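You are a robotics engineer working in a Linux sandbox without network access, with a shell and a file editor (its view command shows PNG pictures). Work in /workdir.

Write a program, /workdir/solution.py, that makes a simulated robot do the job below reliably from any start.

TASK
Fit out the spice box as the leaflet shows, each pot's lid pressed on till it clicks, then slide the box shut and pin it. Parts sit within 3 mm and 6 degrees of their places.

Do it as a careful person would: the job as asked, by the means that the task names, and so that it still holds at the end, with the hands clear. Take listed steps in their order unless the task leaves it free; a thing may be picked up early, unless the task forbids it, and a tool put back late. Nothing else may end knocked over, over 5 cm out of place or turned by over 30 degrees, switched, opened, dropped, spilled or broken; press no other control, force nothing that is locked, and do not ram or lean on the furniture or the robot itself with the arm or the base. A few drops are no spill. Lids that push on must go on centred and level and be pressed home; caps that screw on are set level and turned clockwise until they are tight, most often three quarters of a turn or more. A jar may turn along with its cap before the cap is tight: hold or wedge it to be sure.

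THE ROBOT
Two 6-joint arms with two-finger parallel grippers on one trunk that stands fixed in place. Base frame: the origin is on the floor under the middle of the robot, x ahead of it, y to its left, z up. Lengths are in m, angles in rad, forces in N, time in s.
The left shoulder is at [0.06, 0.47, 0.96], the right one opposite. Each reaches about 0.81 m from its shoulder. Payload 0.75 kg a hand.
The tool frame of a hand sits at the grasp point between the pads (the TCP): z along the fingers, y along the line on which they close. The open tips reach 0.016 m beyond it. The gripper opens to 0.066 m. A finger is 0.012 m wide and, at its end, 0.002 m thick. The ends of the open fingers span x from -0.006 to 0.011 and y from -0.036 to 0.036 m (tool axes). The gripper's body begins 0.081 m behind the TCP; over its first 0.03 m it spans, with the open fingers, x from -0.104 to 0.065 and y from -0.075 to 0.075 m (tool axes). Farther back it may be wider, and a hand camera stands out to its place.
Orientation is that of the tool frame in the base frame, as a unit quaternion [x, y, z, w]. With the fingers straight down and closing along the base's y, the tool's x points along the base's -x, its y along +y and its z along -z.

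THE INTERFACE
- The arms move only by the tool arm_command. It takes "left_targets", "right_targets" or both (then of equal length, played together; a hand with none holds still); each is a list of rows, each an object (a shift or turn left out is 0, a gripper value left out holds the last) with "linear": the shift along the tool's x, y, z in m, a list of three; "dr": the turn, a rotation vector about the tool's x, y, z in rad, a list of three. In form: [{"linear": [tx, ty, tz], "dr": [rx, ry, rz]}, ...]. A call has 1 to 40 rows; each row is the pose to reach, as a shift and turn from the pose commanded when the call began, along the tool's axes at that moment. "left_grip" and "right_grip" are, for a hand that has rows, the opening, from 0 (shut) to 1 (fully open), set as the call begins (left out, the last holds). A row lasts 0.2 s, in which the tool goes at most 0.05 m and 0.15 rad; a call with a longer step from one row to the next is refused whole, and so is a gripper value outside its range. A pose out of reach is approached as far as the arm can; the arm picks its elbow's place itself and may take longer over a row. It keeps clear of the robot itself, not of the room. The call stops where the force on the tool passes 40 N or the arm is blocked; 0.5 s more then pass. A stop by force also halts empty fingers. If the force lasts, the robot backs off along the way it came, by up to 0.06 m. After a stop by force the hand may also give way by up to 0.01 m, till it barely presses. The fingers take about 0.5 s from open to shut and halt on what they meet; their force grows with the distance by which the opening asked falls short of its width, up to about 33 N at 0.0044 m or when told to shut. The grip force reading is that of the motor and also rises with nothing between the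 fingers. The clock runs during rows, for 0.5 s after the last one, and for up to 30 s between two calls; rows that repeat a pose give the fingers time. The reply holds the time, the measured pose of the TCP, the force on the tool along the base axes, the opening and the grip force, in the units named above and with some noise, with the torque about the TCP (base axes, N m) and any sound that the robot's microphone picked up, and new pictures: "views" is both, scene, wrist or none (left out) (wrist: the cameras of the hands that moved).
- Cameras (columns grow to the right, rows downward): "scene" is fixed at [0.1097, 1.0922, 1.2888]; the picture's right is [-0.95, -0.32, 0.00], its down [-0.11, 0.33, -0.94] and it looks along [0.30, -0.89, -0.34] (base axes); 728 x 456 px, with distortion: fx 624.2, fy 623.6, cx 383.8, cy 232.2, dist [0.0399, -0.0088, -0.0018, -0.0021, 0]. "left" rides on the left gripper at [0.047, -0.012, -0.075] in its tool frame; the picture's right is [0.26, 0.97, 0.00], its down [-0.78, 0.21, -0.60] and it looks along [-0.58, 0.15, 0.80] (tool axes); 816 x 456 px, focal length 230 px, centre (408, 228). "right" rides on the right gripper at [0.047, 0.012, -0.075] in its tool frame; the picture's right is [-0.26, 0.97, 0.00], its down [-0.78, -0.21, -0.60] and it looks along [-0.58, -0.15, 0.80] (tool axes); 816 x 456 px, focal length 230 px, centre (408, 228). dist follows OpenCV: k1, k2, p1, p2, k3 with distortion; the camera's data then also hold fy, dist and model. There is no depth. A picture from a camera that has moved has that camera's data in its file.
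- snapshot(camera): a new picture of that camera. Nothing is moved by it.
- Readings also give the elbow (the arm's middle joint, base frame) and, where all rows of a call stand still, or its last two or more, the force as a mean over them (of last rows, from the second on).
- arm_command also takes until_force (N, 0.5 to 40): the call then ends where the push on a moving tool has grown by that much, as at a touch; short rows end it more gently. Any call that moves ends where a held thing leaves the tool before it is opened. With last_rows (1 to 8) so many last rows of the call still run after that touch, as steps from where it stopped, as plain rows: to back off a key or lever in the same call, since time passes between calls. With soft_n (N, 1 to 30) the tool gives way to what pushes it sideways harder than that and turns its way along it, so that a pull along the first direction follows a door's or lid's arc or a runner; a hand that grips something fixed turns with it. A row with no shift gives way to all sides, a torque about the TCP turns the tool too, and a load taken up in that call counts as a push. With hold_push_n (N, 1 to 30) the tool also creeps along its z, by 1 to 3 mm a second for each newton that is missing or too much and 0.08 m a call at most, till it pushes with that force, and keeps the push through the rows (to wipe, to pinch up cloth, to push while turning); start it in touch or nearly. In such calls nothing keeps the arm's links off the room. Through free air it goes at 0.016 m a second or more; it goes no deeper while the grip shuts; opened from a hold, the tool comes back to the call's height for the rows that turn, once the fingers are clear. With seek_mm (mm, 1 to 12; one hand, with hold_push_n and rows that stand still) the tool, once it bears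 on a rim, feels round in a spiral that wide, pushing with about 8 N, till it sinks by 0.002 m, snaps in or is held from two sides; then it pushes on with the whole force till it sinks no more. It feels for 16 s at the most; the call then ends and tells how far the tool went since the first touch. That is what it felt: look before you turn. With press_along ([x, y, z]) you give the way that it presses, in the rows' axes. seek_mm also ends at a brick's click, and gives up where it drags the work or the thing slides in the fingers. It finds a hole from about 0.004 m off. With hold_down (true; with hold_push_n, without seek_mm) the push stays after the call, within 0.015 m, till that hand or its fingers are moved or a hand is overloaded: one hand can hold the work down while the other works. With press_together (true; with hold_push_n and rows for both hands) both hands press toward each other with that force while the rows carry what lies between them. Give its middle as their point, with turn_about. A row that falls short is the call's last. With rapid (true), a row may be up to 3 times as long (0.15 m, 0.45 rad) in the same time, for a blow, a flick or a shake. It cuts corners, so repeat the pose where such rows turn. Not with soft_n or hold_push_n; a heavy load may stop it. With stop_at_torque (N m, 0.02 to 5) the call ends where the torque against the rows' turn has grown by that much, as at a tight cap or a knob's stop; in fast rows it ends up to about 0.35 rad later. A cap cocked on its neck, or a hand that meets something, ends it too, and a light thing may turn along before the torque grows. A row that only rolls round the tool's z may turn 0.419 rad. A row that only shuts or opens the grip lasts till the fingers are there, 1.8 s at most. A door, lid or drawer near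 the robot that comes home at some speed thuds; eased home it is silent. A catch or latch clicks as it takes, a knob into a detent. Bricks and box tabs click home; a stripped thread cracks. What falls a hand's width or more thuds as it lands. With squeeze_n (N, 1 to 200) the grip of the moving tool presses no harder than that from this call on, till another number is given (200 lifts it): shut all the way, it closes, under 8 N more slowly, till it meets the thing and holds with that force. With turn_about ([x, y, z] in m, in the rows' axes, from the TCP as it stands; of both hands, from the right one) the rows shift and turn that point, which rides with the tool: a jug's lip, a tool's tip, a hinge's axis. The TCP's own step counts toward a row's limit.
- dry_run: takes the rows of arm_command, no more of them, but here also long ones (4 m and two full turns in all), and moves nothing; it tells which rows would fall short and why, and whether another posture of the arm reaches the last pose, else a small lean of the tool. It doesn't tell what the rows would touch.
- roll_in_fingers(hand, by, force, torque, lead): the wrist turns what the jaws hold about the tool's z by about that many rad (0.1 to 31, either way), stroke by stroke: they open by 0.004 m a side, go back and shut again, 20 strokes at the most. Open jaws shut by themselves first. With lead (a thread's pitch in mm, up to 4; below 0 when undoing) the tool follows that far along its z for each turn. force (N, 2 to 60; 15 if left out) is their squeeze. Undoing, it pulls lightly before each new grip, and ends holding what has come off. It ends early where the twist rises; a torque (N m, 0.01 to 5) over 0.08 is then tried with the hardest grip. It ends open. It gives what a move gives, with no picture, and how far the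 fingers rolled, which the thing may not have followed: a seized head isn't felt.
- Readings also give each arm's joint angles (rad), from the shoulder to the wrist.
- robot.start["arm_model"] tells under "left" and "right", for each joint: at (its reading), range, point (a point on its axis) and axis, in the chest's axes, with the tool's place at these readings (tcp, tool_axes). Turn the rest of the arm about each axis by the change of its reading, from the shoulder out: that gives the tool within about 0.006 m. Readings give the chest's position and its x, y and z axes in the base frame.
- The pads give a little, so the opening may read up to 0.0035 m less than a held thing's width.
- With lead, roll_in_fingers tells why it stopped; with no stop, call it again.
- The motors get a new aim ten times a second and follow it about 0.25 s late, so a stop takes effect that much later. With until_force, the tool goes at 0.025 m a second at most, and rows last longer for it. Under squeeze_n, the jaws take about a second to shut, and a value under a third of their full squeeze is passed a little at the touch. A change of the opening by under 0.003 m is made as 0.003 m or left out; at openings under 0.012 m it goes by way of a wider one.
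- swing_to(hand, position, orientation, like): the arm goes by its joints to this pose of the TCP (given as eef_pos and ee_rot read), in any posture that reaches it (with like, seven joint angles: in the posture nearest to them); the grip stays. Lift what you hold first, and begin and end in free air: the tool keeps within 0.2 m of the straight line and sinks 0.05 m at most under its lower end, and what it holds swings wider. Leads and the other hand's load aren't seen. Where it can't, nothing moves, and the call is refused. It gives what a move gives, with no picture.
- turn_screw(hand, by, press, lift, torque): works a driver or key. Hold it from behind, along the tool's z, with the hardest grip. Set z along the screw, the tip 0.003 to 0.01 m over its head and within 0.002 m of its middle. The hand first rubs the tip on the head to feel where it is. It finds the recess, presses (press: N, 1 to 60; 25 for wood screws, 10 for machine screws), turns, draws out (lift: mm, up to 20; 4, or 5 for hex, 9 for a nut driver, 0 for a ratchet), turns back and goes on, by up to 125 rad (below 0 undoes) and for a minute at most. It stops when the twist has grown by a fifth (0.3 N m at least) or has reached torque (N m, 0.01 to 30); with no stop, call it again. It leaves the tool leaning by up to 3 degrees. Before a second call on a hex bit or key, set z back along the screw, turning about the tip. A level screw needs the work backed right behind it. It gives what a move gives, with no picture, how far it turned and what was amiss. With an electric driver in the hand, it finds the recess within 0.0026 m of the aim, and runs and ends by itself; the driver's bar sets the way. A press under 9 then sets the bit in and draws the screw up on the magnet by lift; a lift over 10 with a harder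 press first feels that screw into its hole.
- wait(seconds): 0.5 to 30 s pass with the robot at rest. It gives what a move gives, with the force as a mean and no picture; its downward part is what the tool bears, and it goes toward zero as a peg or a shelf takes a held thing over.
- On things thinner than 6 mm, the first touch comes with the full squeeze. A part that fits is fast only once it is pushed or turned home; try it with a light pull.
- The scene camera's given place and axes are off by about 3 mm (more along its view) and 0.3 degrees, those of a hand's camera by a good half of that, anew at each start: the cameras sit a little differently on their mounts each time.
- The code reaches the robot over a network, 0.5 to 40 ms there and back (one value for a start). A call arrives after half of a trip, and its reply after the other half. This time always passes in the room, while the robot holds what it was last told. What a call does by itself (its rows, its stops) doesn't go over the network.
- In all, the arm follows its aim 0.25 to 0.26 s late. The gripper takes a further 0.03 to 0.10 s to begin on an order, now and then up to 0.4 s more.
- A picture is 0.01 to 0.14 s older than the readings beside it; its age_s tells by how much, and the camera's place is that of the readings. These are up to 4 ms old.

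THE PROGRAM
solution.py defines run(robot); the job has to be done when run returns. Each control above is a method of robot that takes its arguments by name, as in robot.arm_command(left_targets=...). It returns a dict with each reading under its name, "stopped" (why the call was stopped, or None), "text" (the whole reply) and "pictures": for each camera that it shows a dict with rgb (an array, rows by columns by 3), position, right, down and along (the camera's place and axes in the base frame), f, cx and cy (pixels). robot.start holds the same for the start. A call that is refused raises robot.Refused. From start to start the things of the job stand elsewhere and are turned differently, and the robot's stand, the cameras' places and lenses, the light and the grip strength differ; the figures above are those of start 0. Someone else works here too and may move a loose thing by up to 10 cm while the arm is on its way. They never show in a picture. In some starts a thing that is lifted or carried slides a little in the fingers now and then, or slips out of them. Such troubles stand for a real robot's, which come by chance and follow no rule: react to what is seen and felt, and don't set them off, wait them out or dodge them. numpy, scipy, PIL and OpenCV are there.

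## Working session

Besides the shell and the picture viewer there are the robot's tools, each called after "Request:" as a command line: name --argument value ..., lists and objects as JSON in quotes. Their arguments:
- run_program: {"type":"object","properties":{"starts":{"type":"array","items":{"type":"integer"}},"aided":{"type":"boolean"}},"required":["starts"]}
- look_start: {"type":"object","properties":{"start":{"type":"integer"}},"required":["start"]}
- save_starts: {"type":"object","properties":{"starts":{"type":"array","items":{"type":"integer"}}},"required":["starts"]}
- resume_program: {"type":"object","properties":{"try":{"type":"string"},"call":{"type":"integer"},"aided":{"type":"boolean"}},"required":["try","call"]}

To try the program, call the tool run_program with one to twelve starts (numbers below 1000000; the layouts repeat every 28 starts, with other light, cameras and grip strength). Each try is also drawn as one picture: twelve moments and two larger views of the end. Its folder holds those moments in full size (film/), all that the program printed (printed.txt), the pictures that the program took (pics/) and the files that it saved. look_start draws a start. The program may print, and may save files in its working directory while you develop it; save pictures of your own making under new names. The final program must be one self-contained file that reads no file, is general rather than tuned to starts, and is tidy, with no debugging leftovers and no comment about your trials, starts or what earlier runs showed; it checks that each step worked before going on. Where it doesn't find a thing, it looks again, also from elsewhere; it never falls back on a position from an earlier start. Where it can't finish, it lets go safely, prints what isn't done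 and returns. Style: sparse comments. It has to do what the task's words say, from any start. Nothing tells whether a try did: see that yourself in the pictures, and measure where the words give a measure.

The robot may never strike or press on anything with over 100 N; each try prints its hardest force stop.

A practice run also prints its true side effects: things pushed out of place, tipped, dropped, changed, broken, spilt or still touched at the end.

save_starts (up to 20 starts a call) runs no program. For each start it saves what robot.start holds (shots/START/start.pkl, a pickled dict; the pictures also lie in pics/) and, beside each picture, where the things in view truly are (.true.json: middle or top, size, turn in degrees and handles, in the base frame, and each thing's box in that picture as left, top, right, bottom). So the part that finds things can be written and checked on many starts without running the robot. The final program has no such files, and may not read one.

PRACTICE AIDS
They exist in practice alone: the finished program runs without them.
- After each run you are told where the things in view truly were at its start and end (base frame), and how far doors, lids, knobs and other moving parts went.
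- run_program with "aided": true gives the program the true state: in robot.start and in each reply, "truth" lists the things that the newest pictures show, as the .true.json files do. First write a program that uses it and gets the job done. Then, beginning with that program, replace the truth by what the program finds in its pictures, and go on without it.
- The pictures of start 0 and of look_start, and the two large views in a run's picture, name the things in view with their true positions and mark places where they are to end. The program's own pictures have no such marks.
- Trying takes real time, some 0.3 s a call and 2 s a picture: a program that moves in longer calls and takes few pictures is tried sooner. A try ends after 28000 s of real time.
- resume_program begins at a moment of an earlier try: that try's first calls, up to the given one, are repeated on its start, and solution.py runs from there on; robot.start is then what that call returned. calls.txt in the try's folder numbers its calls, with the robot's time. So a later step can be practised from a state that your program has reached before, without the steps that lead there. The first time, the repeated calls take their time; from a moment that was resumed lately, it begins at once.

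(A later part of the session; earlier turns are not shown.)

```bash
cd /workdir && cat src/30_arm.py src/40_world.py
```

```text
# ---------------------------------------------------------------- arms

DOWN = np.diag([-1.0, 1.0, -1.0])
FLANGE = np.array([[0.0, 0.0, 1.0], [0.0, 1.0, 0.0], [-1.0, 0.0, 0.0]])
MAX_GAP = 0.066
STIFFNESS = np.array([43.0, 265.0, 227.0, 10.4, 37.0, 10.4])
FRICTION = np.array([0.005, 0.0115, 0.008, 0.002, 0.0015, 0.005])
HEAVY = np.array([False, True, True, False, False, False])


class Trouble(Exception):
    """A step did not work out as planned."""


def pointing(yaw, lean=0.0):
    """Fingers down, leaning towards the heading `yaw`, with the camera behind them."""
    return rot((0, 0, yaw)) @ rot((0, -lean, 0)) @ DOWN


class Arm:
    """One arm. Joint vectors are waist, shoulder, elbow, roll, pitch, spin."""

    def __init__(self, robot, name):
        self.robot, self.name = robot, name
        start = robot.start
        model = start["arm_model"][name]
        points = np.array(model["point"])
        upper = points[3] - points[1]
        self.shoulder = np.array(start["chest position"]) + points[1]
        self.upper = np.linalg.norm(upper)
        self.fore = np.linalg.norm(points[5] - points[3])
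        self.hand = np.linalg.norm(model["tcp"] - points[5])
        self.crook = np.arctan2(np.hypot(*upper[:2]), upper[2]) - model["at"][1]
        self.low, self.high = np.array(model["range"])[[0, 1, 3, 4, 5, 6]].T + [[0.1], [-0.1]]
        self.high[1], self.low[2], self.low[4] = self.high[1] + 0.05, self.crook + 0.3, 0.3
        self.offset = np.zeros(6)
        self.mount = MOUNTS[name]
        self.table_tone = np.array([0.06, -0.22, 5.1])
        self.held = self.hold = self.taken = self.origin = None
        self.heard, self.fresh = 0, False
        self.read(start)
        self.sent = self.q - self.sag(self.q)
        self.synced = False

    def links(self, q):
        out = heading(q[0])
        slope = q[1] + q[2] - np.pi / 2
        elbow = self.shoulder + self.upper * (np.sin(q[1] + self.crook) * out + np.cos(q[1] + self.crook) * UP)
        wrist = elbow + self.fore * (np.cos(slope) * out - np.sin(slope) * UP)
        return elbow, wrist, rot((0, 0, q[0])) @ rot((0, slope, 0))

    def fk(self, q):
        _, wrist, R = self.links(q)
        R = R @ rot((q[3], 0, 0)) @ rot((0, q[4], 0)) @ rot((q[5], 0, 0)) @ FLANGE
        return frame(wrist + self.hand * R[:, 2], R)

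    def ik(self, T):
        """Joint vectors for one pose or an array of poses."""
        w = T[..., :3, 3] - self.hand * T[..., :3, 2] - self.shoulder
        a, b = self.upper, self.fore
        bend = np.arccos(np.clip(((w * w).sum(-1) - a * a - b * b) / (2 * a * b), -1, 1))
        waist = np.arctan2(w[..., 1], w[..., 0])
        lift = np.arctan2(np.hypot(w[..., 0], w[..., 1]), w[..., 2]) - np.arctan2(b * np.sin(bend), a + b * np.cos(bend))
        x, y, z = np.moveaxis(T[..., :3, :3] @ FLANGE.T, (-2, -1), (0, 1))
        x, y = np.cos(waist) * x + np.sin(waist) * y, np.cos(waist) * y - np.sin(waist) * x
        x, z = np.sin(lift + bend) * x + np.cos(lift + bend) * z, np.sin(lift + bend) * z - np.cos(lift + bend) * x
        return np.stack([waist, lift - self.crook, bend + self.crook, np.arctan2(y[0], -z[0]),
                         np.arccos(np.clip(x[0], -1, 1)), np.arctan2(x[1], x[2])], -1)

    def jacobian(self, q):
        elbow, wrist, R = self.links(q)
        T = self.fk(q)
        axes = np.array([UP, R[:, 1], R[:, 1], R[:, 0], R @ rot((q[3], 0, 0))[:, 1], T[:3, 2]])
        pivots = np.array([self.shoulder, self.shoulder, elbow, wrist, wrist, wrist])
        return np.vstack([np.cross(axes, T[:3, 3] - pivots).T, axes.T])

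    def room(self, T):
        """How far the joints stay from their limits at this pose (rad); below 0 is out of reach."""
        q = self.ik(T)
        return np.minimum(np.minimum(q, q - self.offset) - self.low, self.high - np.maximum(q, q - self.offset)).min(-1)

    def strain(self, T):
        """A cost for working at this pose and coming to it from above; infinite out of reach."""
        room = np.minimum(self.room(T), self.room(T + np.outer(np.r_[UP, 0], (0, 0, 0, 0.07))))
        q = self.ik(T)
        cost = 3 * np.maximum(0.4 - room, 0) + 30 * np.maximum(-room, 0) + 0.05 * np.abs(q[..., 5]) + 0.1 * np.abs(q[..., 3])
        return np.where(room > -0.035, cost, np.inf)

    def sag(self, q):
        elbow, wrist, _ = self.links(q)
        out = heading(q[0])
        return np.array([0, 0.041 * (wrist - self.shoulder) @ out, 0.033 * (wrist - elbow) @ out, 0, 0, 0])

    def read(self, reply):
        name = self.name
        self.q = self.ik(frame(reply[name + "_eef_pos"], Rotation.from_quat(reply[name + "_ee_rot"]).as_matrix()))
        self.gap = reply[name + "_finger_gap"]
        self.reply = reply

    def call(self, control, **arguments):
        try:
            self.read(getattr(self.robot, control)(**arguments))
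        except self.robot.Refused as refusal:
            self.synced = False
            raise Trouble(f"the {self.name} arm refused a move: {refusal}") from None
        self.heard += sum(self.reply["text"].count(sound) for sound in ("click", "snap"))

    @property
    def emptied(self):
        return self.held is not None and self.gap < 0.3 * self.hold.width

    @property
    def pose(self):
        return self.fk(self.q + self.offset)

    def sync(self):
        """Give the arm an absolute command, so that the commanded pose is known again."""
        aim = self.q - self.sag(self.q)
        T = self.fk(aim)
        self.call("swing_to", hand=self.name, position=T[:3, 3].tolist(), like=list(self.reply[self.name + "_joint angles"]),
                  orientation=Rotation.from_matrix(T[:3, :3]).as_quat().tolist())
        self.sent, self.synced = aim, True

    def send(self, aims, gap=None, **options):
        """Command a list of joint vectors, one a row."""
        if not self.synced:
            self.sync()
        if gap is not None:
            options[self.name + "_grip"] = float(np.clip(gap / MAX_GAP, 0, 1))
        for first in range(0, len(aims), 40):
            base = inv(self.fk(self.sent))
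            steps = [twist(base @ self.fk(q)) for q in aims[first:first + 40]]
            rows = [{"linear": d[:3].tolist(), "dr": d[3:].tolist()} for d in steps]
            self.call("arm_command", **{self.name + "_targets": rows}, **options)
            self.sent = aims[first:first + 40][-1]
            if self.reply["stopped"] or "out of reach" in self.reply["text"]:
                self.sent, self.synced = self.q - self.sag(self.q), False
                raise Trouble(f"the {self.name} arm was stopped: {self.reply['stopped'] or 'out of reach'}")
            if self.emptied:
                raise Trouble(f"the {self.held.name} slipped out")

    def grip(self, gap, rows=4, squeeze=200):
        self.send([self.sent] * rows, gap, squeeze_n=squeeze)

    def look(self, gap=None):
        self.send([self.sent] * (1 if gap is None else 5), gap, views="wrist")
        return View(self, self.reply["pictures"][self.name]["rgb"])

    def route(self, A, B, step=0.03):
        """Joint vectors from pose A to pose B, turning about the vertical; None where there is no way."""
        turn = wrap(np.arctan2(B[1, 1], B[0, 1]) - np.arctan2(A[1, 1], A[0, 1]))
        wrists = [T[:3, 3] - self.hand * T[:3, 2] for T in (A, B)]
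        for turn in (turn, turn - np.copysign(2 * np.pi, turn)):
            tip = rotvec(A[:3, :3].T @ rot((0, 0, -turn)) @ B[:3, :3])
            length = np.linalg.norm(wrists[1] - wrists[0]) + self.hand * np.linalg.norm(tip)
            length += abs(turn) * self.hand * max(np.hypot(*A[:2, 2]), np.hypot(*B[:2, 2]))
            n = int(np.ceil(1.45 * max(length / step, (abs(turn) + np.linalg.norm(tip)) / 0.115))) + 1
            path = [self.ik(A)]
            for t in np.arange(1, n + 1) / n:
                t = t * t * (3 - 2 * t)
                R = rot((0, 0, t * turn)) @ A[:3, :3] @ rot(t * tip)
                p = (1 - t) * wrists[0] + t * wrists[1] + self.hand * R[:, 2]
                p[2] = (1 - t) * A[2, 3] + t * B[2, 3]
                q = self.ik(frame(p, R))
                over = np.maximum(self.low - 0.07 - q + self.offset, q - self.offset - self.high - 0.07)
                if np.abs(q - path[-1]).max() > 0.4 or over.max() > 0 or q[2] < self.crook + 0.1:
                    break
                path.append(q)
            else:
                return path[1:]
        return None

    def follow(self, path, gap=None):
        """Run along true joint vectors, leading each joint by its sag and its friction."""
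        lead = self.sent - self.q + self.sag(self.q)
        aims, last = [], self.q
        for q in path:
            q = q - self.offset
            moving = np.abs(q - last) > 0.003
            lead = np.where(moving, np.sign(q - last) * FRICTION, np.clip(lead, -FRICTION, FRICTION))
            last = np.where(moving, q, last)
            aims.append(q - self.sag(q) + lead)
        self.send(self.paced(aims), gap)

    def paced(self, aims):
        out, last = [], self.sent
        for q in aims:
            d = twist(inv(self.fk(last)) @ self.fk(q))
            n = int(1 + max(np.linalg.norm(d[:3]) / 0.045, np.linalg.norm(d[3:]) / 0.14))
            out += [last + (q - last) * k / n for k in range(1, n + 1)]
            last = q
        return out

    def move(self, T, gap=None, step=0.01):
        path = self.route(self.pose, T, step)
        if path is None:
            raise Trouble(f"no way for the {self.name} arm")
        self.follow(path, gap)

    def rise(self, height):
        """Go straight up, leaning the hand where the arm can't do so otherwise."""
        p, R = self.pose[:3, 3] + height * UP, self.pose[:3, :3]
        across = unit(np.cross(p - self.shoulder, UP))
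        goals = [frame(p, rot(lean * across) @ R) for lean in (0, 0.15, -0.15, 0.3, -0.3, 0.5)]
        self.move(next((T for T in goals if self.route(self.pose, T)), goals[0]), step=0.012)

    def error(self, T):
        now = self.pose
        return np.r_[T[:3, 3] - now[:3, 3], rotvec(T[:3, :3] @ now[:3, :3].T)]

    def trim(self, T, side=0.7 * MM, height=1.5 * MM, turn=0.8 * DEG, point=(0, 0, 0)):
        """Work the hand on to a nearby pose against the joints' friction, measured at a point of the tool frame."""
        scale = np.array([side, side, height, 1.5 * turn, 1.5 * turn, turn])
        weigh = np.eye(6)
        weigh[:3, 3:] = np.cross(np.eye(3), T[:3, :3] @ point).T
        weigh, effort = weigh / scale[:, None], 0
        for _ in range(4):
            e = weigh @ self.error(T)
            effort = effort + self.error(T)[:3]
            if np.abs(e).max() < 1 or np.linalg.norm(effort) > 0.015:
                break
            J = weigh @ self.jacobian(self.q + self.offset)
            step = np.zeros(6)
            step[~HEAVY] = np.linalg.lstsq(J[:, ~HEAVY], e, rcond=None)[0]
            if np.abs(e - J @ step).max() > 0.85:
                step = np.linalg.solve(J, e)
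            lead = self.sent - self.q + self.sag(self.q)
            slack = np.maximum(0.85 * FRICTION - np.sign(step) * lead, 0)
            step = np.where(np.abs(step) > np.where(HEAVY, 0.0015, 0.0007), step + np.sign(step) * slack, 0)
            self.send(self.paced([self.sent + step * 0.7, self.sent + step]))

    def push(self, T, force, rows=4):
        """Lean on something with a force (base axes), as if the hand stood at the pose T."""
        q = self.ik(T)
        give = self.jacobian(q)[:3].T @ force / STIFFNESS
        aim = q - self.offset - self.sag(q) + give + np.clip(3 * give, -FRICTION, FRICTION)
        self.send(self.paced([self.sent + (aim - self.sent) * k / rows for k in range(1, rows + 1)]))
# ---------------------------------------------------------------- what is where

STAND_HALF, STAND_SLOPE, STAND_SIZE = 0.21, 0.51, (0.2, 0.27)
PUSHES = [frame(np.array(d) * MM) for d in spots(range(-16, 17, 4), (0,), 0) + spots((-4, 0, 4), (-4, 4), 0) + spots((0,), (-8, 8), 0)]


def spread(*sigmas):
    return np.diag(np.square(sigmas))


class Thing:
    """A part. It lies on the table, sits in another part, or is held; `local` is its pose there.

    `in_hand` and `in_box` are the shapes to measure it by in those places.
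    """

    def __init__(self, name, shape, rests=(np.eye(4),), turns=0, sides=1, least=0.55, in_hand=None, in_box=None):
        self.name, self.shape, self.rests, self.turns, self.sides = name, shape, rests, turns, sides
        self.in_hand, self.in_box = in_hand or shape, in_box or shape
        self.kind = " ".join(word for word in name.split() if word not in (*COLOURS, "lower", "upper"))
        self.rest = rests[0]
        self.place = self.holder = self.local = self.index = self.last = None
        self.trust, self.least = 0, least

    @property
    def known(self):
        return self.holder.known if isinstance(self.holder, Thing) else self.holder is not None or self.place is not None

    @property
    def pose(self):
        if self.holder is not None:
            return self.holder.pose @ self.local
        if self.place is None:
            raise Trouble(f"the {self.name} is out of sight")
        return self.lying(self.place)

    def lying(self, place):
        return upright(place[0], place[1], TABLE, place[2]) @ self.rest

    def put_in(self, holder, local):
        self.holder, self.local, self.place = holder, local, None

    def lose(self):
        self.last = self.pose[:2, 3] if self.known else self.last
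        self.holder = self.place = None

    def points(self, pose=None):
        return apply(self.pose if pose is None else pose, self.shape.points)


class World:
    """A Kalman filter over the arms' joint errors and the places of the things on the table."""

    def __init__(self, arms, things):
        self.arms, self.things = arms, things
        self.stand, self.corner = upright(0.6, -0.1, TABLE), np.array([0.4, -0.4])
        for k, arm in enumerate(arms):
            arm.index, arm.seen_at = slice(6 * k, 6 * k + 6), arm.q
        for k, thing in enumerate(things):
            thing.index = slice(12 + 3 * k, 15 + 3 * k)
        self.cov = np.zeros((12 + 3 * len(things),) * 2)
        for arm in arms:
            self.doubt(arm, 0.006, 0.055)

    def doubt(self, arm, shift, turn):
        undo = np.linalg.inv(arm.jacobian(arm.q))
        self.cov[arm.index, arm.index] += undo @ spread(*[shift] * 3, *[turn] * 3) @ undo.T + shift ** 2 * np.eye(6)

    def loosen(self, thing, shift, turn):
        self.cov[thing.index, thing.index] += spread(shift, shift, turn if thing.turns else 0)

    def lay(self, thing, place, shift, turn, rest=None):
        thing.place, thing.holder = np.array(place) * (1.0, 1.0, bool(thing.turns)), None
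        thing.rest = thing.rest if rest is None else rest
        self.cov[thing.index], self.cov[:, thing.index] = 0, 0
        self.loosen(thing, shift, turn)

    def occluders(self, view, but):
        back = inv(view.camera)
        return [(t.shape, back @ t.pose) for t in self.things if t.known and t is not but]
< truncated lines 318-357 >
...nv(view.camera) @ thing.pose
        if np.linalg.norm(X[:3, 3]) > 0.5:
            return 0.0
        P, _, sure = thing.shape.edges(inv(X)[:3, 3])
        return view.visible(X, P[sure], self.occluders(view, thing)).mean()

    def track(self, view, thing):
        """Look for a thing at the place where it should be, or a little beside it if it was pushed."""
        X, G = self.relative(view, thing)
        prior, others = G @ self.cov @ G.T, self.occluders(view, thing)
        if np.sqrt(np.trace(prior[:2, :2])) > 0.035 * np.linalg.norm(X[:3, 3]) + 0.003:
            return self.search(view, thing)
        prior += self.misfit(X, thing.shape)
        match = view.fit(thing.shape, X, prior, others)
        shove = np.zeros(3)
        close = thing.name == "box" and np.linalg.norm(X[:3, 3]) < 0.22
        if match.quality < (0.87 if close else 0.8) and match.seen > (0.15 if close else 0.3):
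            own = G[:, thing.index] * ((0.0015, 0.0015, 0.025) if close else (0.005, 0.005, 0.05 * bool(thing.turns)))
            pushed = view.scan(thing.shape, X @ PUSHES if close else [X], prior + own @ own.T, others)
            if pushed.quality > max(match.quality + (0.06 if close else 0.1), thing.least):
                match, shove = pushed, (0.007, 0.05)
        likeness = view.likeness(thing.shape, match.X, others)
        if hasattr(self, "note") and (np.linalg.norm(X[:3, 3]) < 0.17 and (match.quality < 0.7 or likeness < 0.5) or any(shove)): self.note("  track", thing.name, f"q {match.quality:.2f} seen {match.seen:.2f} like {likeness:.2f}", any(shove) and twist(inv(X) @ match.X) * 1000)
        if match.seen > 0.12 and (match.quality > 0.7 or match.quality > 0.5 and likeness > 0.5):
            self.loosen(thing, *shove[:2])
            self.absorb(view, thing, match)
            return True
        return False

    def candidates(self, view, thing, rest):
        """Places on the table at which the picture has roughly the thing's colours and edges."""
        shape, back = thing.shape, inv(view.camera)
        colour, skin = next(iter(shape.skin.items()))
        size, skin = np.linalg.norm(shape.high - shape.low), apply(rest, skin)
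        cell = 0.006 if size > 0.1 else 0.0025
        grid = np.stack(np.meshgrid(np.arange(0.26, 0.86, cell), np.arange(-0.66, 0.6, cell),
                                    TABLE + skin[:, 2].mean()), -1)[:, :, 0]
        C = apply(back, grid)
        heat = lookup(view.colour(colour), project(C)) * view.shows(C) * (np.linalg.norm(C, axis=2) < 0.5)
        heat[heat > 0.1] *= view.visible(back, grid[heat > 0.1], self.occluders(view, thing), -4 * MM)
        heat = cv2.GaussianBlur(np.float32(heat * (heat > 0.1)), (0, 0), 0.7 * np.sqrt(skin.var(0).sum()) / cell)
        tops = np.argwhere((heat == cv2.dilate(heat, np.ones((7, 7)))) & (heat > 0.025))
        steps = 7 if thing.turns else 13
        offsets = np.array(spots(*[np.arange(-steps, steps + 1) * cell] * 2, 0))
        yaws = np.arange(thing.turns or 1) * 2 * np.pi / (thing.turns or 1)
        found = []
        for top in sorted(map(tuple, tops), key=lambda top: -heat[top])[:5]:
            for yaw in yaws:
                middle = grid[top] - rot((0, 0, yaw)) @ skin.mean(0)
                X = back @ upright(*middle, yaw) @ rest
                shifts = (offsets @ back[:3, :3].T)[:, None]
                P, T, sure = shape.edges(inv(X)[:3, 3])
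                keep = np.flatnonzero(sure)[::1 + sure.sum() // 80]
                normal = image_motion(X[:3, :3], apply(X, P[keep]), T[keep] @ X[:3, :3].T)[0]
                bins = np.rint(np.arctan2(normal[:, 1], normal[:, 0]) * 8 / np.pi).astype(int) % 8
                C = apply(X, P[keep]) + shifts
                ok = view.shows(C)
                edges = lookup(view.contrast(), project(C))[:, np.arange(len(keep)), bins]
                score = (edges * ok).sum(1) / (ok.sum(1) + 0.3 * len(keep))
                for name, P in shape.skin.items():
                    C = apply(X, P) + shifts
                    score *= np.minimum(0.25 + lookup(view.colour(name), project(C)).mean(1) * 1.5, 1)
                k = score.argmax()
                found.append((score[k], np.r_[(middle + offsets[k])[:2], yaw]))
        best = []
        for score, place in sorted(found, key=lambda entry: -entry[0]):
            if score > 0.15 and all(np.hypot(*(place - other)[:2]) > size / 3 or abs(wrap((place - other)[2])) > 0.6 for other in best):
                best.append(place)
        return best[:6]

    def attempt(self, view, thing, rest, place):
        """Fit the thing at a place; None unless it is convincing."""
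        before = thing.place, thing.rest, thing.holder, self.cov.copy()
        self.lay(thing, place, 0.03, 0.09, rest)
        X, G = self.relative(view, thing)
        prior, ray = G @ self.cov @ G.T, X[:3, :3].T @ unit(apply(X, thing.shape.middle))
        bearing = (np.eye(3) - np.outer(ray, ray)) @ np.c_[np.eye(3), np.cross(thing.shape.middle, np.eye(3))]
        prior -= prior @ bearing.T @ np.linalg.solve(bearing @ prior @ bearing.T + 0.004 ** 2 * np.eye(3), bearing @ prior)
        others = self.occluders(view, thing)
        match = view.fit(thing.shape, X, prior + self.misfit(X, thing.shape), others)
        if hasattr(self, "spy"): self.spy(view, thing, match)
        good = (match.seen > 0.6 and match.quality > thing.least and not self.crowded(thing)
                and view.likeness(thing.shape, match.X, others) > 0.5 and self.halo(view, thing, match) < 0.3)
        thing.place, thing.rest, thing.holder, self.cov = before
        base = view.camera @ match.X @ inv(rest)
        return (match, rest, np.r_[base[:2, 3], yaw_of(base)]) if good else None

    def search(self, view, thing):
        """Look for a thing anywhere in the picture."""
        found = [self.attempt(view, thing, rest, place) for rest in thing.rests for place in self.candidates(view, thing, rest)]
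        found = sorted(filter(None, found), key=lambda entry: -entry[0].quality)
        if not found:
            return False
        match, rest, place = found[0]
        for k in range(1, thing.sides):
            other = self.attempt(view, thing, rest, found[0][2] + (0, 0, 2 * np.pi * k / thing.sides))
            if other and other[0].quality > match.quality:
                match, rest, place = other
        if thing.place is None or rest is not thing.rest or not self.expected(view, thing, match):
            self.lay(thing, place, 0.03, 0.5, rest)
        self.absorb(view, thing, match)
        return True

    def expected(self, view, thing, match):
        X, G = self.relative(view, thing)
        d = twist(inv(X) @ match.X)
        n = 6 if thing.turns else 3
        return d[:n] @ np.linalg.solve((G @ self.cov @ G.T + 4 * self.misfit(X, thing.shape))[:n, :n], d[:n]) < 20

    def halo(self, view, thing, match):
        """How much of the thing's colour lies just outside its outline."""
        def hull(shape, X):
            return cv2.convexHull(np.int32(np.clip(project(apply(X, shape.points)), -2000, 2000)))

        ring = np.zeros(view.free.shape, np.uint8)
        cv2.polylines(ring, [hull(thing.shape, match.X)], True, 1, 13)
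        for shape, X in [(thing.shape, match.X), *self.occluders(view, thing)]:
            if apply(X, shape.points)[:, 2].min() > 0.01:
                cv2.polylines(ring, [hull(shape, X)], True, 0, 5)
                cv2.fillConvexPoly(ring, hull(shape, X), 0)
        ring &= view.free
        return (view.colour(next(iter(thing.shape.skin))) * ring).sum() / (ring.sum() + 1)

    def crowded(self, thing):
        """Whether a larger thing lies at this thing's place."""
        for other in self.things:
            if other.place is not None and other is not thing and other.shape.radius >= thing.shape.radius:
                P = apply(inv(other.pose), apply(thing.pose, thing.shape.middle))
                if (np.abs(P - other.shape.middle) < (other.shape.high - other.shape.low) / 2).all():
                    return True
        return False

    def line_score(self, views, P, along):
        """How clearly the pictures show edges through each set of points P (sets, points, 3)."""
        total = count = 0
        for view in views:
            back = inv(view.camera)
            C = apply(back, P)
            ok = view.shows(C) & (np.linalg.norm(C, axis=-1) < 0.5)
            d = project(C + 0.001 * along @ back[:3, :3].T) - project(C)
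            bins = np.rint(np.arctan2(d[..., 0], -d[..., 1]) * 8 / np.pi).astype(int) % 8
            total = total + (np.take_along_axis(lookup(view.contrast(), project(C)), bins[..., None], -1)[..., 0] * ok).sum(1)
            count = count + ok.sum(1)
        return total / (count + 0.3 * P.shape[1])

    def find_furniture(self, views):
        """The table's near right corner, and the foot of the leaflet's stand."""
        outermost = np.vstack([t.points() for t in self.things if t.known]).min(0)
        for k, first, run in ((0, 0.2, np.arange(-0.45, 0.3, 0.012)), (1, -0.7, np.arange(0.38, 0.62, 0.008))):
            across, along = np.eye(3)[[k, 1 - k]]
            tried = np.arange(first, outermost[k] - 0.004, 0.002)
            P = [np.outer(run - run.mean(), along + slant * across) + run.mean() * along + at * across + TABLE * UP
                 for at in tried for slant in np.linspace(-0.02, 0.02, 7)]
            score = self.line_score(views, np.array(P), along)
            self.corner[k] = tried[score.argmax() // 7] if score.max() > 0.35 else outermost[k]
        slope = np.array([STAND_SLOPE, 0, 1])
        sheet = np.array(spots((0,), np.linspace(-0.19, 0.19, 12), 0) + [h * slope + (0, y, 0) for h in np.arange(0.01, 0.09, 0.015) for y in (-STAND_HALF, STAND_HALF)])
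        along = np.array([(0, 1, 0)] * 12 + [unit(slope)] * 12)
        shifts = np.array(spots(np.arange(0.56, 0.8, 0.004), np.arange(-0.3, 0.1, 0.005), TABLE))
        best = 0
        for yaw in np.arange(-12, 13, 1.5) * DEG:
            R = rot((0, 0, yaw))
            score = self.line_score(views, sheet @ R.T + shifts[:, None], along @ R.T)
            if score.max() > best:
                best, self.stand = score.max(), upright(*shifts[score.argmax()], yaw)
        return best

    def clearance(self, P, ignore=(), sideways=1.0):
        """How near the points come to the stand or to any thing."""
        x, y, z = apply(inv(self.stand), P).T
        gap = np.max([0.89 * (STAND_SLOPE * z - x), np.abs(y) - STAND_HALF, x - STAND_SIZE[0], z - STAND_SIZE[1]], 0).min() - 0.008
        low, high = P.min(0), P.max(0)
        for thing in self.things:
            if thing.known and thing not in ignore:
                T = thing.pose
                if np.linalg.norm(T[:3, 3] - np.clip(T[:3, 3], low, high)) < thing.shape.radius + 0.08:
                    gap = min(gap, thing.shape.distance(apply(inv(T), P), sideways))
        return gap

    def on_table(self, P):
        """How far sets of points keep from the table's near and right edges."""
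        return (P[..., :2] - self.corner).min((-1, -2))

    def observe(self, view, seek=()):
        """Update from one picture; returns the things that it showed. Those to seek are searched for anywhere in it."""
        arm = view.arm
        moved = np.linalg.norm(view.q - arm.seen_at)
        self.cov[arm.index, arm.index] += np.eye(6) * (0.0008 ** 2 + 0.002 ** 2 * moved)
        arm.seen_at, seen = view.q, []
        for thing in self.things:
            share = self.in_view(view, thing) if thing.place is not None else 0
            if share > 0.15 and not self.crowded(thing) and self.track(view, thing):
                thing.trust = min(thing.trust + 1, 3)
            elif thing.holder is not None:
                continue
            elif (share > 0.8 or thing in seek) and self.search(view, thing):
                thing.trust = 1
            else:
                thing.trust -= int(share > 0.8 or thing.place is not None and self.crowded(thing))
                if thing.trust <= 0:
                    thing.lose()
                continue
            seen.append(thing)
        return seen + [t for t in seek if isinstance(t.holder, Thing) and t.holder in seen and self.locate(view, t)]

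    def locate(self, view, thing):
        """Measure where a part sits in its holder."""
        X, others = inv(view.camera) @ thing.pose, self.occluders(view, thing)
        guesses = [X @ frame((x, 0, 0)) for x in np.arange(0, 0.04, 0.004)] if thing.kind == "sliding lid" else [X]
        match = view.scan(thing.in_box, guesses, spread(2.5 * MM, 2.5 * MM, 0.4 * MM, 0.006, 0.006, 0.01 * bool(thing.turns)), others)
        likeness = 0.17 if thing.kind == "pin" else min(view.likeness(thing.in_box, match.X, others), 0.5)
        if hasattr(self, "note"): self.note("locate", thing.name, f"q {match.quality:.2f} seen {match.seen:.2f} like {likeness:.2f}", twist(inv(X) @ match.X) * 1000)
        if match.quality + 0.4 * likeness > 0.69 and match.seen > 0.2:
            thing.local = thing.local @ inv(X) @ match.X
            return True
        return False


def footprint(P, step=0.012):
    """Points on and within the outline that the points P have from above."""
    hull = cv2.convexHull(np.float32(P[:, :2]))[:, 0]
    hull = np.vstack([hull, hull[:1]])
    way = np.r_[0, np.cumsum(np.linalg.norm(np.diff(hull, axis=0), axis=1))]
    at = np.linspace(0, way[-1], int(way[-1] / step) + 1, endpoint=False)
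    rim = np.c_[np.interp(at, way, hull[:, 0]), np.interp(at, way, hull[:, 1]), 0 * at]
    return np.vstack([rim, (rim[::3] + rim.mean(0)) / 2, rim.mean(0)])


def placed(poses, P):
    return P @ np.swapaxes(poses[..., :3, :3], -1, -2) + poses[..., None, :3, 3]


def distance_from(outline, P):
    """How far sets of points keep from the outline that some other points have from above."""
    origin, cell = np.array([0.1, -0.85]), 0.002
    free = np.ones((800, 450), np.uint8)
    cv2.fillConvexPoly(free, cv2.convexHull(np.int32(np.rint((outline[:, :2] - origin) / cell))), 0)
    return lookup(cv2.distanceTransform(free, cv2.DIST_L2, 5) * cell, (P[..., :2] - origin) / cell).min(-1)


COLOUR_CELLS = {"red": (-1, 1), "yellow": (1, 1), "green": (-1, -1), "blue": (1, -1)}
PIN_LYING = frame((-0.0225, 0, 0.007), rot((0, np.pi / 2, 0)))


def make_things():
    things = [Thing("box", box_shape(), turns=36, sides=4, least=0.76), Thing("rack", rack_shape(True), turns=36, least=0.7),
              Thing("sliding lid", cover_shape(), turns=36)]
    things += [Thing(f"{colour} pot", pot_shape(colour), in_box=rim_shape()) for colour in COLOUR_CELLS]
    things += [Thing(f"{colour} pot lid", lid_shape(colour)) for colour in COLOUR_CELLS]
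    things += [Thing("pin", pin_shape(), [PIN_LYING], turns=24, sides=2, in_hand=pin_shape(4))]
    racked = frame((0, 0, 0.006))
    return things + [Thing(f"{name} divider", divider_shape(name == "lower"), [racked], turns=36) for name in ("lower", "upper")]
```

```bash
cd /workdir && cat src/50_hands.py src/55_room.py
```

```text
# ---------------------------------------------------------------- looking, taking and putting

PAD = np.array([3, 0, 13]) * MM
HOVER = 0.04
TURNS = np.array([upright(0, 0, 0, k * np.pi / 12) for k in range(24)])
LOOKOUTS = [(0.35, 0.1, 0), (0.42, 0.1, 0.25), (0.52, 0.15, 0.4), (0.55, 0.42, 0.4), (0.43, 0.42, 0.25), (0.33, 0.33, 0)]

# For things whose pose in the fingers is hard to see: how freely they may shift in depth, and tilt (rad) if firm and if slid.
PLAYS = {"divider": (0.2, 0.003, 0.003), "pin": (1.0, 0.008, 0.008), "pot lid": (1.0, 0.015, 0.025)}

Way = namedtuple("Way", "cost arm grip turn")


def above(T, height):
    return T + np.outer(np.r_[UP, 0], (0, 0, 0, height))


def within(A, B, shift, turn):
    d = twist(inv(A) @ B)
    return np.linalg.norm(d[:3]) < shift and np.linalg.norm(d[3:]) < turn


def between_pads(T, deeper=True):
    """The part of a small motion in the tool frame that the shut jaws allow."""
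    return frame(PAD) @ nudge(twist(frame(-PAD) @ T @ frame(PAD)) * (1, 0, deeper, 0, 1, 0)) @ frame(-PAD)


class Grip:
    """A hand pose in a thing's frame; `turns` are the thing's poses that come to the same hold.

    Lengths in mm: the width held, the openings to come and to go with, and the room that the hand needs.
    """

    def __init__(self, point, yaw, lean, width, opening, release, cost=0.0, rest=np.eye(4), tight=2.5, turns=TURNS[:1]):
        R = pointing(yaw, lean)
        self.tool, self.turns = inv(rest) @ frame(np.array(point) * MM - R @ PAD, R), turns
        self.width, self.opening, self.release, self.tight = np.array([width, opening, release, tight]) * MM
        self.cost = cost + abs(lean)


class Hands:
    def __init__(self, robot):
        self.robot = robot
        self.left, self.right = self.arms = [Arm(robot, "left"), Arm(robot, "right")]
        self.world = World(self.arms, make_things())
        self.things = {thing.name: thing for thing in self.world.things}
        self.askew = False

    def side(self, arm):
        return 1 if arm is self.left else -1

    def family(self, thing):
        return [t for t in self.world.things if thing and (t is thing or t.holder is thing)]

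    def travel(self, arm, goal, gap=None):
        """Take the hand to a pose, only as high over the things as it must go."""
        start, load = arm.pose, self.family(arm.held)
        P = hand_points(round(max(arm.gap, gap or 0), 3))
        if arm.held:
            P = np.vstack([P, arm.held.points(arm.held.local)])
        floor = TABLE + 0.035 * any(not t.known for t in self.world.things)
        middle = (start[:3, 3] + goal[:3, 3]) / 2
        back = 0.3 * (arm.shoulder - middle) * (1, 1, 0) + middle
        ahead = pointing(np.arctan2(*(back - arm.shoulder)[1::-1]))
        for z in np.arange(min(start[2, 3], goal[2, 3], 1.0), 1.01, 0.015):
            ends = [above(T, max(z - T[2, 3], 0)) for T in (start, goal)]
            for via in ([], *([frame((*back[:2], z), R)] for R in (start[:3, :3], goal[:3, :3], ahead))):
                poses = [start, ends[0], *via, ends[1], goal]
                legs = [arm.route(A, B) if np.abs(A - B).max() > 1e-6 else [] for A, B in zip(poses, poses[1:])]
                if all(leg is not None for leg in legs):
                    sweep = (apply(arm.fk(q), P) for leg in legs[1:-1] for q in leg)
                    if all(min(Q[:, 2].min() - floor, self.world.clearance(Q, load, 0.5)) > 0.011 for Q in sweep):
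                        return arm.follow([q for leg in legs for q in leg], gap)
        raise Trouble(f"no free way for the {arm.name} arm")

    def park(self, arm):
        rest = frame((0.24, 0.52 * self.side(arm), 0.98), pointing(0))
        if np.linalg.norm(arm.error(rest)[:3]) > 0.05:
            self.travel(arm, rest)

    def use(self, arm):
        self.park(self.right if arm is self.left else self.left)

    def look(self, arm, seek=(), gap=None):
        view = arm.look(gap)
        if arm.held:
            self.feel(view)
        view.seen = self.world.observe(view, seek)
        return view

    def feel(self, view):
        """Measure how the held thing sits in the fingers."""
        arm, thing = view.arm, view.arm.held
        lever = np.eye(6)
        lever[:3, 3:] = np.cross(apply(inv(arm.taken), PAD), np.eye(3)).T
        lever = lever @ np.kron(np.eye(2), arm.taken[:3, :3].T)
        (deep, tilt, droop), leans = PLAYS.get(thing.kind, (1.0, 0.03, 0.15)), [0]
        if thing.kind == "pin" and arm.fresh:  # it may have lain with its tip on the table, or been knocked
            tilt, droop, leans = 0.03, 0.03, 0.065 * np.arange(-2, 3)
        guesses = [inv(arm.mount) @ frame(PAD, rot((0, lean, 0))) @ frame(-PAD) @ arm.taken for lean in leans]
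        plays = spread(1.2 * MM, 0.5 * MM, 1.2 * MM * deep, 0.012, tilt, 0.012), spread(4 * MM, 0.8 * MM, 4 * MM * deep, 0.012, droop, 0.012)
        others = self.world.occluders(view, thing)
        firm, slid = (view.scan(thing.in_hand, guesses, lever @ play @ lever.T, others) for play in plays)
        for match in (firm, slid):
            match.quality *= np.abs(rotvec(arm.mount @ match.X @ inv(arm.taken))[::2]).max() < 0.06
        match = slid if slid.quality > firm.quality + 0.06 else firm
        self.note(f"feel {thing.name} q {firm.quality:.2f} {slid.quality:.2f} seen {match.seen:.2f} gap {arm.gap * 1000:.1f}", twist(frame(-PAD) @ arm.mount @ match.X @ arm.hold.tool @ frame(PAD)) * 1000)
        shown = match.seen > (0.5 if thing.kind == "pin" else 0.1)
        self.askew = shown and match.quality < 0.55
        if shown and not self.askew:
            thing.local, arm.fresh = arm.mount @ match.X, False
            arm.taken = between_pads(thing.local @ inv(arm.taken), match is slid) @ arm.taken

    def survey(self):
        """Calibrate the cameras and find the things."""
        world, views = self.world, []
        wanted = [thing for thing in world.things if "divider" not in thing.name]
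        for arm in (self.right, self.left):
            self.use(arm)
            for k, (x, y, lean) in enumerate(LOOKOUTS):
                self.travel(arm, frame((x, y * self.side(arm), 0.97), pointing(0, lean)))
                if k == 0:
                    calibrate_camera(arm, [(arm.look(gap).rgb, arm.gap) for gap in (MAX_GAP, 0.045, 0.03)])
                for gap in sorted((0.005, MAX_GAP), key=lambda gap: abs(gap - arm.gap)):
                    views.append(self.look(arm, [t for t in wanted if not t.known], gap))
                    views[-1].cache.clear()
        for arm in self.arms:
            world.doubt(arm, 0.002, 0.012)
        for thing in wanted:
            world.loosen(thing, 0.003, 0.02)
        for view in views:
            world.observe(view, [t for t in wanted if not t.known])
            view.cache.clear()
        world.find_furniture(views[::2])

    def inspect(self, point, seek):
        """Look at a point of the table, each time from a somewhat different side."""
        holding = [arm for arm in self.arms if arm.held]
        aim = np.array([-0.09, 0, 0.12 + 0.05 * bool(holding) + RNG.uniform(0, 0.03)])
        options = []
        for arm in holding or self.arms:
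            for yaw in np.arange(12) * np.pi / 6:
                for R in (pointing(yaw, lean) for lean in (0, 0.25, 0.5)):
                    T = frame(np.r_[point, TABLE + 0.02] - R @ aim, R)
                    options.append((arm.strain(T) + np.hypot(*R[:2, 2]) + RNG.uniform(0, 0.8), arm, T))
        for cost, arm, T in sorted(options, key=lambda option: option[0]):
            if cost < np.inf and self.world.clearance(apply(T, hand_points(MAX_GAP)), self.family(arm.held)) > 0.02:
                self.use(arm)
                self.travel(arm, T, None if holding else MAX_GAP)
                return self.look(arm, seek).seen
        return []

    def find(self, thing):
        """Look for a thing, first round the place where it was, then all over the table."""
        last = thing.pose[:2, 3] if thing.known else thing.last
        points = [] if last is None else [last + RNG.normal(0, 0.015 * k, 2) for k in range(4)]
        points += [(x, y) for x in (0.42, 0.64) for y in np.linspace(-0.48, 0.36, 5)[::1 if x < 0.5 else -1]]
        for k, point in enumerate(points):
            if k == 4:
                thing.lose()
            if thing in self.inspect(point, [thing] + [t for t in self.world.things if not t.known and t is not thing]):
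                return
        raise Trouble(f"the {thing.name} is nowhere to be seen")

    def best_pose(self, grip, poses, costs, gap, ignore, limit=np.inf):
        """Of some poses of a thing, the cheapest at which the hand has room with this grip: its cost and number."""
        best = None
        for k in np.argsort(costs)[:60]:
            if costs[k] >= limit:
                break
            Q = apply(poses[k] @ grip.tool, hand_points(gap))
            if Q[:, 2].min() < TABLE + 1 * MM:
                continue
            room = self.world.clearance(np.vstack([Q + h * UP for h in (0, 0.02, 0.05)]), ignore)
            if room > grip.tight and costs[k] + 100 * max(0.01 - room, 0) < limit:
                limit, best = costs[k] + 100 * max(0.01 - room, 0), k
        return limit, best

    def ways(self, thing, grips, arms, ignore=(), spare=1.5):
        """The ways to take a thing where it lies, from the cheapest to those that cost `spare` more."""
        options = [(arm.strain(thing.pose @ grip.turns @ grip.tool) + grip.cost, arm, grip) for arm in arms for grip in grips]
        ways, limit = [], np.inf
        for costs, arm, grip in sorted(options, key=lambda option: option[0].min()):
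            cost, k = self.best_pose(grip, thing.pose @ grip.turns, costs, grip.opening, [*self.family(thing), *ignore], limit)
            if k is not None:
                ways.append(Way(cost, arm, grip, grip.turns[k]))
                limit = min(limit, cost + spare)
        return sorted(ways, key=lambda way: way.cost)

    def plan(self, thing, ways, goals, costs=0.0):
        """The cheapest of the ways to get a thing to one of the goals: the way, and the goal's number."""
        limit, best = np.inf, (None, None)
        for way in ways:
            total = way.cost + costs + way.arm.strain(goals @ way.grip.tool)
            limit, k = self.best_pose(way.grip, goals, total, way.grip.release, self.family(thing), limit)
            best = best if k is None else (way, k)
        return best

    def take(self, thing, way):
        """Pick a thing up; False if it is not where it was thought to be."""
        arm, grip, planned = way.arm, way.grip, thing.pose
        self.use(arm)
        self.travel(arm, above(planned @ way.turn @ grip.tool, HOVER), grip.opening)
        for height in (0.018, 0.0):
            seen = thing in self.look(arm, [thing]).seen
            self.note("take", thing.name, seen, twist(inv(planned) @ thing.pose) * 1000 if thing.known else None)
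            if not (thing.known and (seen or height == 0) and within(planned, thing.pose, 0.007, 0.12)):
                arm.rise(0.02)
                if not seen:
                    self.find(thing)
                return False
            T = above(thing.pose @ way.turn @ grip.tool, height)
            arm.move(T, step=0.007)
            if arm.error(T)[2] < -0.006:
                raise Trouble(f"the fingers came down on something at the {thing.name}")
            arm.trim(T, height=(1 if height == 0 else 3) * MM)
        self.note("err", arm.error(T) * 1000)
        arm.taken = between_pads(inv(arm.pose) @ thing.pose @ way.turn @ grip.tool) @ inv(grip.tool)
        arm.grip(0, 5)
        self.note("gap", round(arm.gap * 1000, 1), arm.error(T) * 1000)
        if not max(0.3 * grip.width, grip.width - 4.5 * MM) < arm.gap < grip.width + 2.5 * MM:
            arm.grip(grip.opening)
            raise Trouble(f"the fingers did not close on the {thing.name} as they should")
        arm.origin = thing.pose @ way.turn, thing.holder
        thing.put_in(arm, arm.taken)
        arm.held, arm.hold, arm.fresh = thing, grip, True
        return True

    def hand_for(self, arm, T, height=0.0):
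        """The hand's pose that holds the thing this high above the pose T."""
        return above(T, height) @ inv(arm.held.local)

    def steer(self, arm, T, lead=(0, 0, 0), **tolerances):
        """Move the held thing to a nearby pose; its point `lead` matters most. False if it comes down on something."""
        goal = self.hand_for(arm, T)
        arm.move(goal, step=0.007)
        if arm.error(goal)[2] < -0.005:
            return False
        arm.trim(goal, point=apply(arm.held.local, lead), **tolerances)
        return True

    def lift(self, arm):
        arm.rise(0.022)
        self.look(arm)

    def let_go(self, arm, holder=None):
        thing, T = arm.held, arm.held.pose
        arm.held, thing.trust = None, 2
        if holder:
            thing.put_in(holder, inv(holder.pose) @ T)
        else:
            thing.rest = thing.rests[0]
            base = T @ inv(thing.rest)
            self.world.lay(thing, (*base[:2, 3], yaw_of(base)), 0.002, 0.04)
        arm.grip(arm.hold.release, 5)
        arm.rise(HOVER)

    def put_down(self, arm, T, holder=None):
        self.travel(arm, self.hand_for(arm, T, 0.025))
        for attempt in range(5):
            self.look(arm)
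            aim = shifted(T, attempt * 0.6 * MM * heading(2.4 * attempt))
            self.steer(arm, above(aim, 0.014), side=(0.5 if arm.held.kind == "divider" else 1.5) * MM, height=3 * MM)
            goal = self.hand_for(arm, aim, -0.001)
            arm.move(goal, step=0.005)
            if arm.error(goal)[2] > -0.007:
                break
            self.note("put_down stuck", arm.error(goal) * 1000)
        self.let_go(arm, holder)

    def put_back(self, arm):
        arm.rise(HOVER)
        self.look(arm)
        self.put_down(arm, *arm.origin)

    def note(self, *words):
        pass
# ---------------------------------------------------------------- making room

LEANS = (0, 0.15, 0.3, 0.45, 0.6, 0.75, 0.9, 1.0)
FLIPS = (0, np.pi)


def pin_grip(flip, lean, roll=0.0, aside=0.0, skew=None):
    """A grip on the lying pin's head, rolled about it or off centre (mm); or on its shaft, which the jaws then turn by `skew`."""
    if skew is None:
        turn = frame((0, aside * MM, 0), rot((0, 0, roll)))
        return Grip((15.5, 0, 8.3), flip, lean, 14, 28, 22, 2 * abs(roll) + abs(aside) / 5, PIN_LYING, -2 if aside else 2, turn[None])
    pivot = inv(PIN_LYING) @ frame((-6 * MM, 0, 0))
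    turn = pivot @ upright(0, 0, 0, skew) @ inv(pivot)
    return Grip((-6, 0, 6.5), flip, lean, 5.8, 18 + 24 * abs(skew), 14, 1 + abs(skew), PIN_LYING, 2, turn[None])


# Grips to carry each kind of thing with.
CARRY = {
    "box": [Grip(point, yaw + flip, lean, 9, 30, 22) for flip in FLIPS for lean in LEANS[:5]
            for point, yaw in [((x, y, 50), 0) for x in (-22, 17) for y in (-66.5, 66.5)] + [((-69, y, 50), np.pi / 2) for y in (-20, 20)]],
    "sliding lid": [Grip((64, 0, 10 + 4 * lean), side * np.pi / 2, lean, 14, 30, 24) for side in (-1, 1) for lean in LEANS[:6]],
    "pot": [Grip((0, 0, 17), 0, lean, 50, 66, 62, turns=TURNS) for lean in LEANS]
           + [Grip((-x, 0, 24), 0, lean, 50, 66, 62, x / 6, turns=TURNS) for x in (3, 6, 9) for lean in (0.75, 0.83, 0.91)],
    "pot lid": [Grip((0, 0, 13 + 3 * np.cos(lean) + 5 * np.sin(lean)), 0, lean, 14, 30, 20, tight=1.5, turns=TURNS) for lean in LEANS],
    "pin": [pin_grip(flip, lean, *way) for lean in LEANS for flip in FLIPS
            for way in [(roll, aside) for roll in (0, -0.1, 0.1, -0.22, 0.22) for aside in (0, -6.5, 6.5)]
            + [(0, 0, skew) for skew in (-0.7, -0.35, 0, 0.35, 0.7)]]}


class Mover(Hands):
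    """Rearranges the loose things on the table."""

    def loose(self):
        return [t for t in self.world.things if t.kind in CARRY and t.place is not None]

    def zone(self, thing, height):
        """Points of a thing, and those of the hand that will come for it, up to a height above the table."""
        P = [thing.points()]
        if thing.kind in CARRY and thing.kind != "box":
            for way in self.ways(thing, CARRY[thing.kind], self.arms, self.loose(), 0)[:1]:
                P.append(apply(thing.pose @ way.turn @ way.grip.tool, hand_points(way.grip.opening)))
        P = np.vstack(P)
        return P[(P[:, 2] < TABLE + height) | (np.arange(len(P)) < len(thing.shape.points))]

    def relocate(self, thing, merit, extra=np.zeros((0, 3)), reserved=None, gain=0.3):
        """Carry a thing to the spot that `merit` finds cheapest, or first something that lies there; False if nothing is gained.

        extra are points in the thing's frame that need room as well; reserved are points on the table to keep away from.
        """
        world, rest = self.world, thing.rests[0]
        xs, ys = np.arange(world.corner[0] + 0.03, 0.68, 0.018), np.arange(world.corner[1] + 0.03, 0.42, 0.018)
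        bases = (np.array([upright(x, y, TABLE) for x in xs for y in ys])[:, None] @ TURNS[:24 if thing.turns else 1]).reshape(-1, 4, 4)
        inside = world.on_table(placed(bases, footprint(thing.points(rest), 0.02)))
        bases = np.vstack([[thing.pose @ inv(thing.rest)], bases[inside > 0.012]])
        costs = merit(bases @ rest) + np.r_[0, (5 if thing.turns else 15) * np.maximum(0.06 - inside[inside > 0.012], 0)]
        keep = np.union1d(0, np.argsort(costs + np.linalg.norm(bases[:, :3, 3] - bases[0, :3, 3], axis=1))[:6000])
        bases, costs = bases[keep], costs[keep]

        own = footprint(np.vstack([thing.points(rest), apply(rest, extra)]))
        P, height = placed(bases, own), thing.points(rest)[:, 2].max() + 0.01
        others = [t for t in world.things if t.place is not None and t is not thing]
        fixed = [apply(world.stand, spots((-0.01, STAND_SIZE[0]), (-STAND_HALF, STAND_HALF), 0))] + [reserved] * (reserved is not None)
        gaps = np.array([distance_from(outline, P) for outline in [self.zone(t, height) for t in others] + fixed])
        crowding = np.where(gaps > 0.008, 25 * np.maximum(0.03 - gaps, 0), np.inf)
        movable = [t for t in others if t.kind in CARRY and t.kind != "box" and reserved is None]
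        present = costs[0] + crowding[:, 0].sum()
        if np.isfinite(present) and present < (costs + np.minimum(crowding, 2.0).sum(0)).min() + gain:
            return False

        ways = self.ways(thing, CARRY[thing.kind], self.arms, spare=2.5)
        if not ways:
            return self.unblock(thing)
        goals = bases[:, None] @ TURNS[:1 if thing.turns else 24:2] @ rest
        costs = costs + np.linalg.norm(bases[:, :3, 3] - bases[0, :3, 3], axis=1)
        carry = np.min([way.cost + way.arm.strain(goals @ way.grip.tool).min(1) for way in ways[:24]], 0)
        while True:
            price = np.array([2.0 if t in movable else np.inf for t in others] + [np.inf] * len(fixed))[:, None]
            total = costs + np.minimum(crowding, price).sum(0)
            total[(total > present - gain) | (np.arange(len(total)) == 0)] = np.inf
            best = (total + carry).argmin()
            offenders = [t for t, cost in zip(others, crowding[:, best]) if cost > 2.0]
            if not offenders or np.isinf(total[best]):
                break
            if self.stow(offenders[0], P[best]):
                return True
            movable.remove(offenders[0])
        total[np.isinf(crowding).any(0)] = np.inf
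        some = np.argsort(total + carry)[:300]
        goals = goals[some].reshape(-1, 4, 4)
        way, k = self.plan(thing, ways, goals, np.repeat(total[some], len(goals) // len(some)))
        self.note("relocate", thing.name, "present %.2f" % present, way and (way.arm.name, round(way.cost, 2), round(way.grip.cost, 2), twist(goals[k] @ inv(rest))[[0, 1, 5]] * 1000, "total %.2f" % total[some][k * len(some) // len(goals)]))
        if way and self.take(thing, way):
            self.lift(way.arm)
            self.put_down(way.arm, goals[k])
        return way is not None

    def ease(self, poses, grips, arms):
        """How hard it is to take a thing at these poses; beyond reach it grows with the distance."""
        cost = np.min([arm.strain(poses[:, None] @ grip.turns[::3] @ grip.tool).min(1) + grip.cost for arm in arms for grip in grips], 0)
        far = np.min([np.linalg.norm(poses[:, :2, 3] - arm.shoulder[:2], axis=1) for arm in arms], 0)
        return np.where(np.isfinite(cost), 2 * cost, 20 * far)

    def stow(self, thing, reserved):
        """Move a thing out of the way."""
        grips = [grip for grip in CARRY[thing.kind] if grip.cost < 0.5]
        arms = [self.right] if thing.turns else self.arms
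        return self.relocate(thing, lambda poses: self.ease(poses, grips, arms) / 2, reserved=reserved)

    def unblock(self, thing):
        """Move a neighbour that keeps the hand from a thing."""
        others = [t for t in self.loose() if t is not thing and t not in self.waiting]
        for way in self.ways(thing, CARRY[thing.kind], self.arms, others, 0)[:1]:
            Q = apply(thing.pose @ way.turn @ way.grip.tool, hand_points(way.grip.opening))
            for other in sorted(others, key=lambda t: t.shape.distance(apply(inv(t.pose), Q)))[:2]:
                self.waiting.append(thing)
                try:
                    if self.stow(other, np.vstack([thing.points(), Q[Q[:, 2] < other.points()[:, 2].max() + 0.01]])):
                        return True
                finally:
                    self.waiting.pop()
        return False
```

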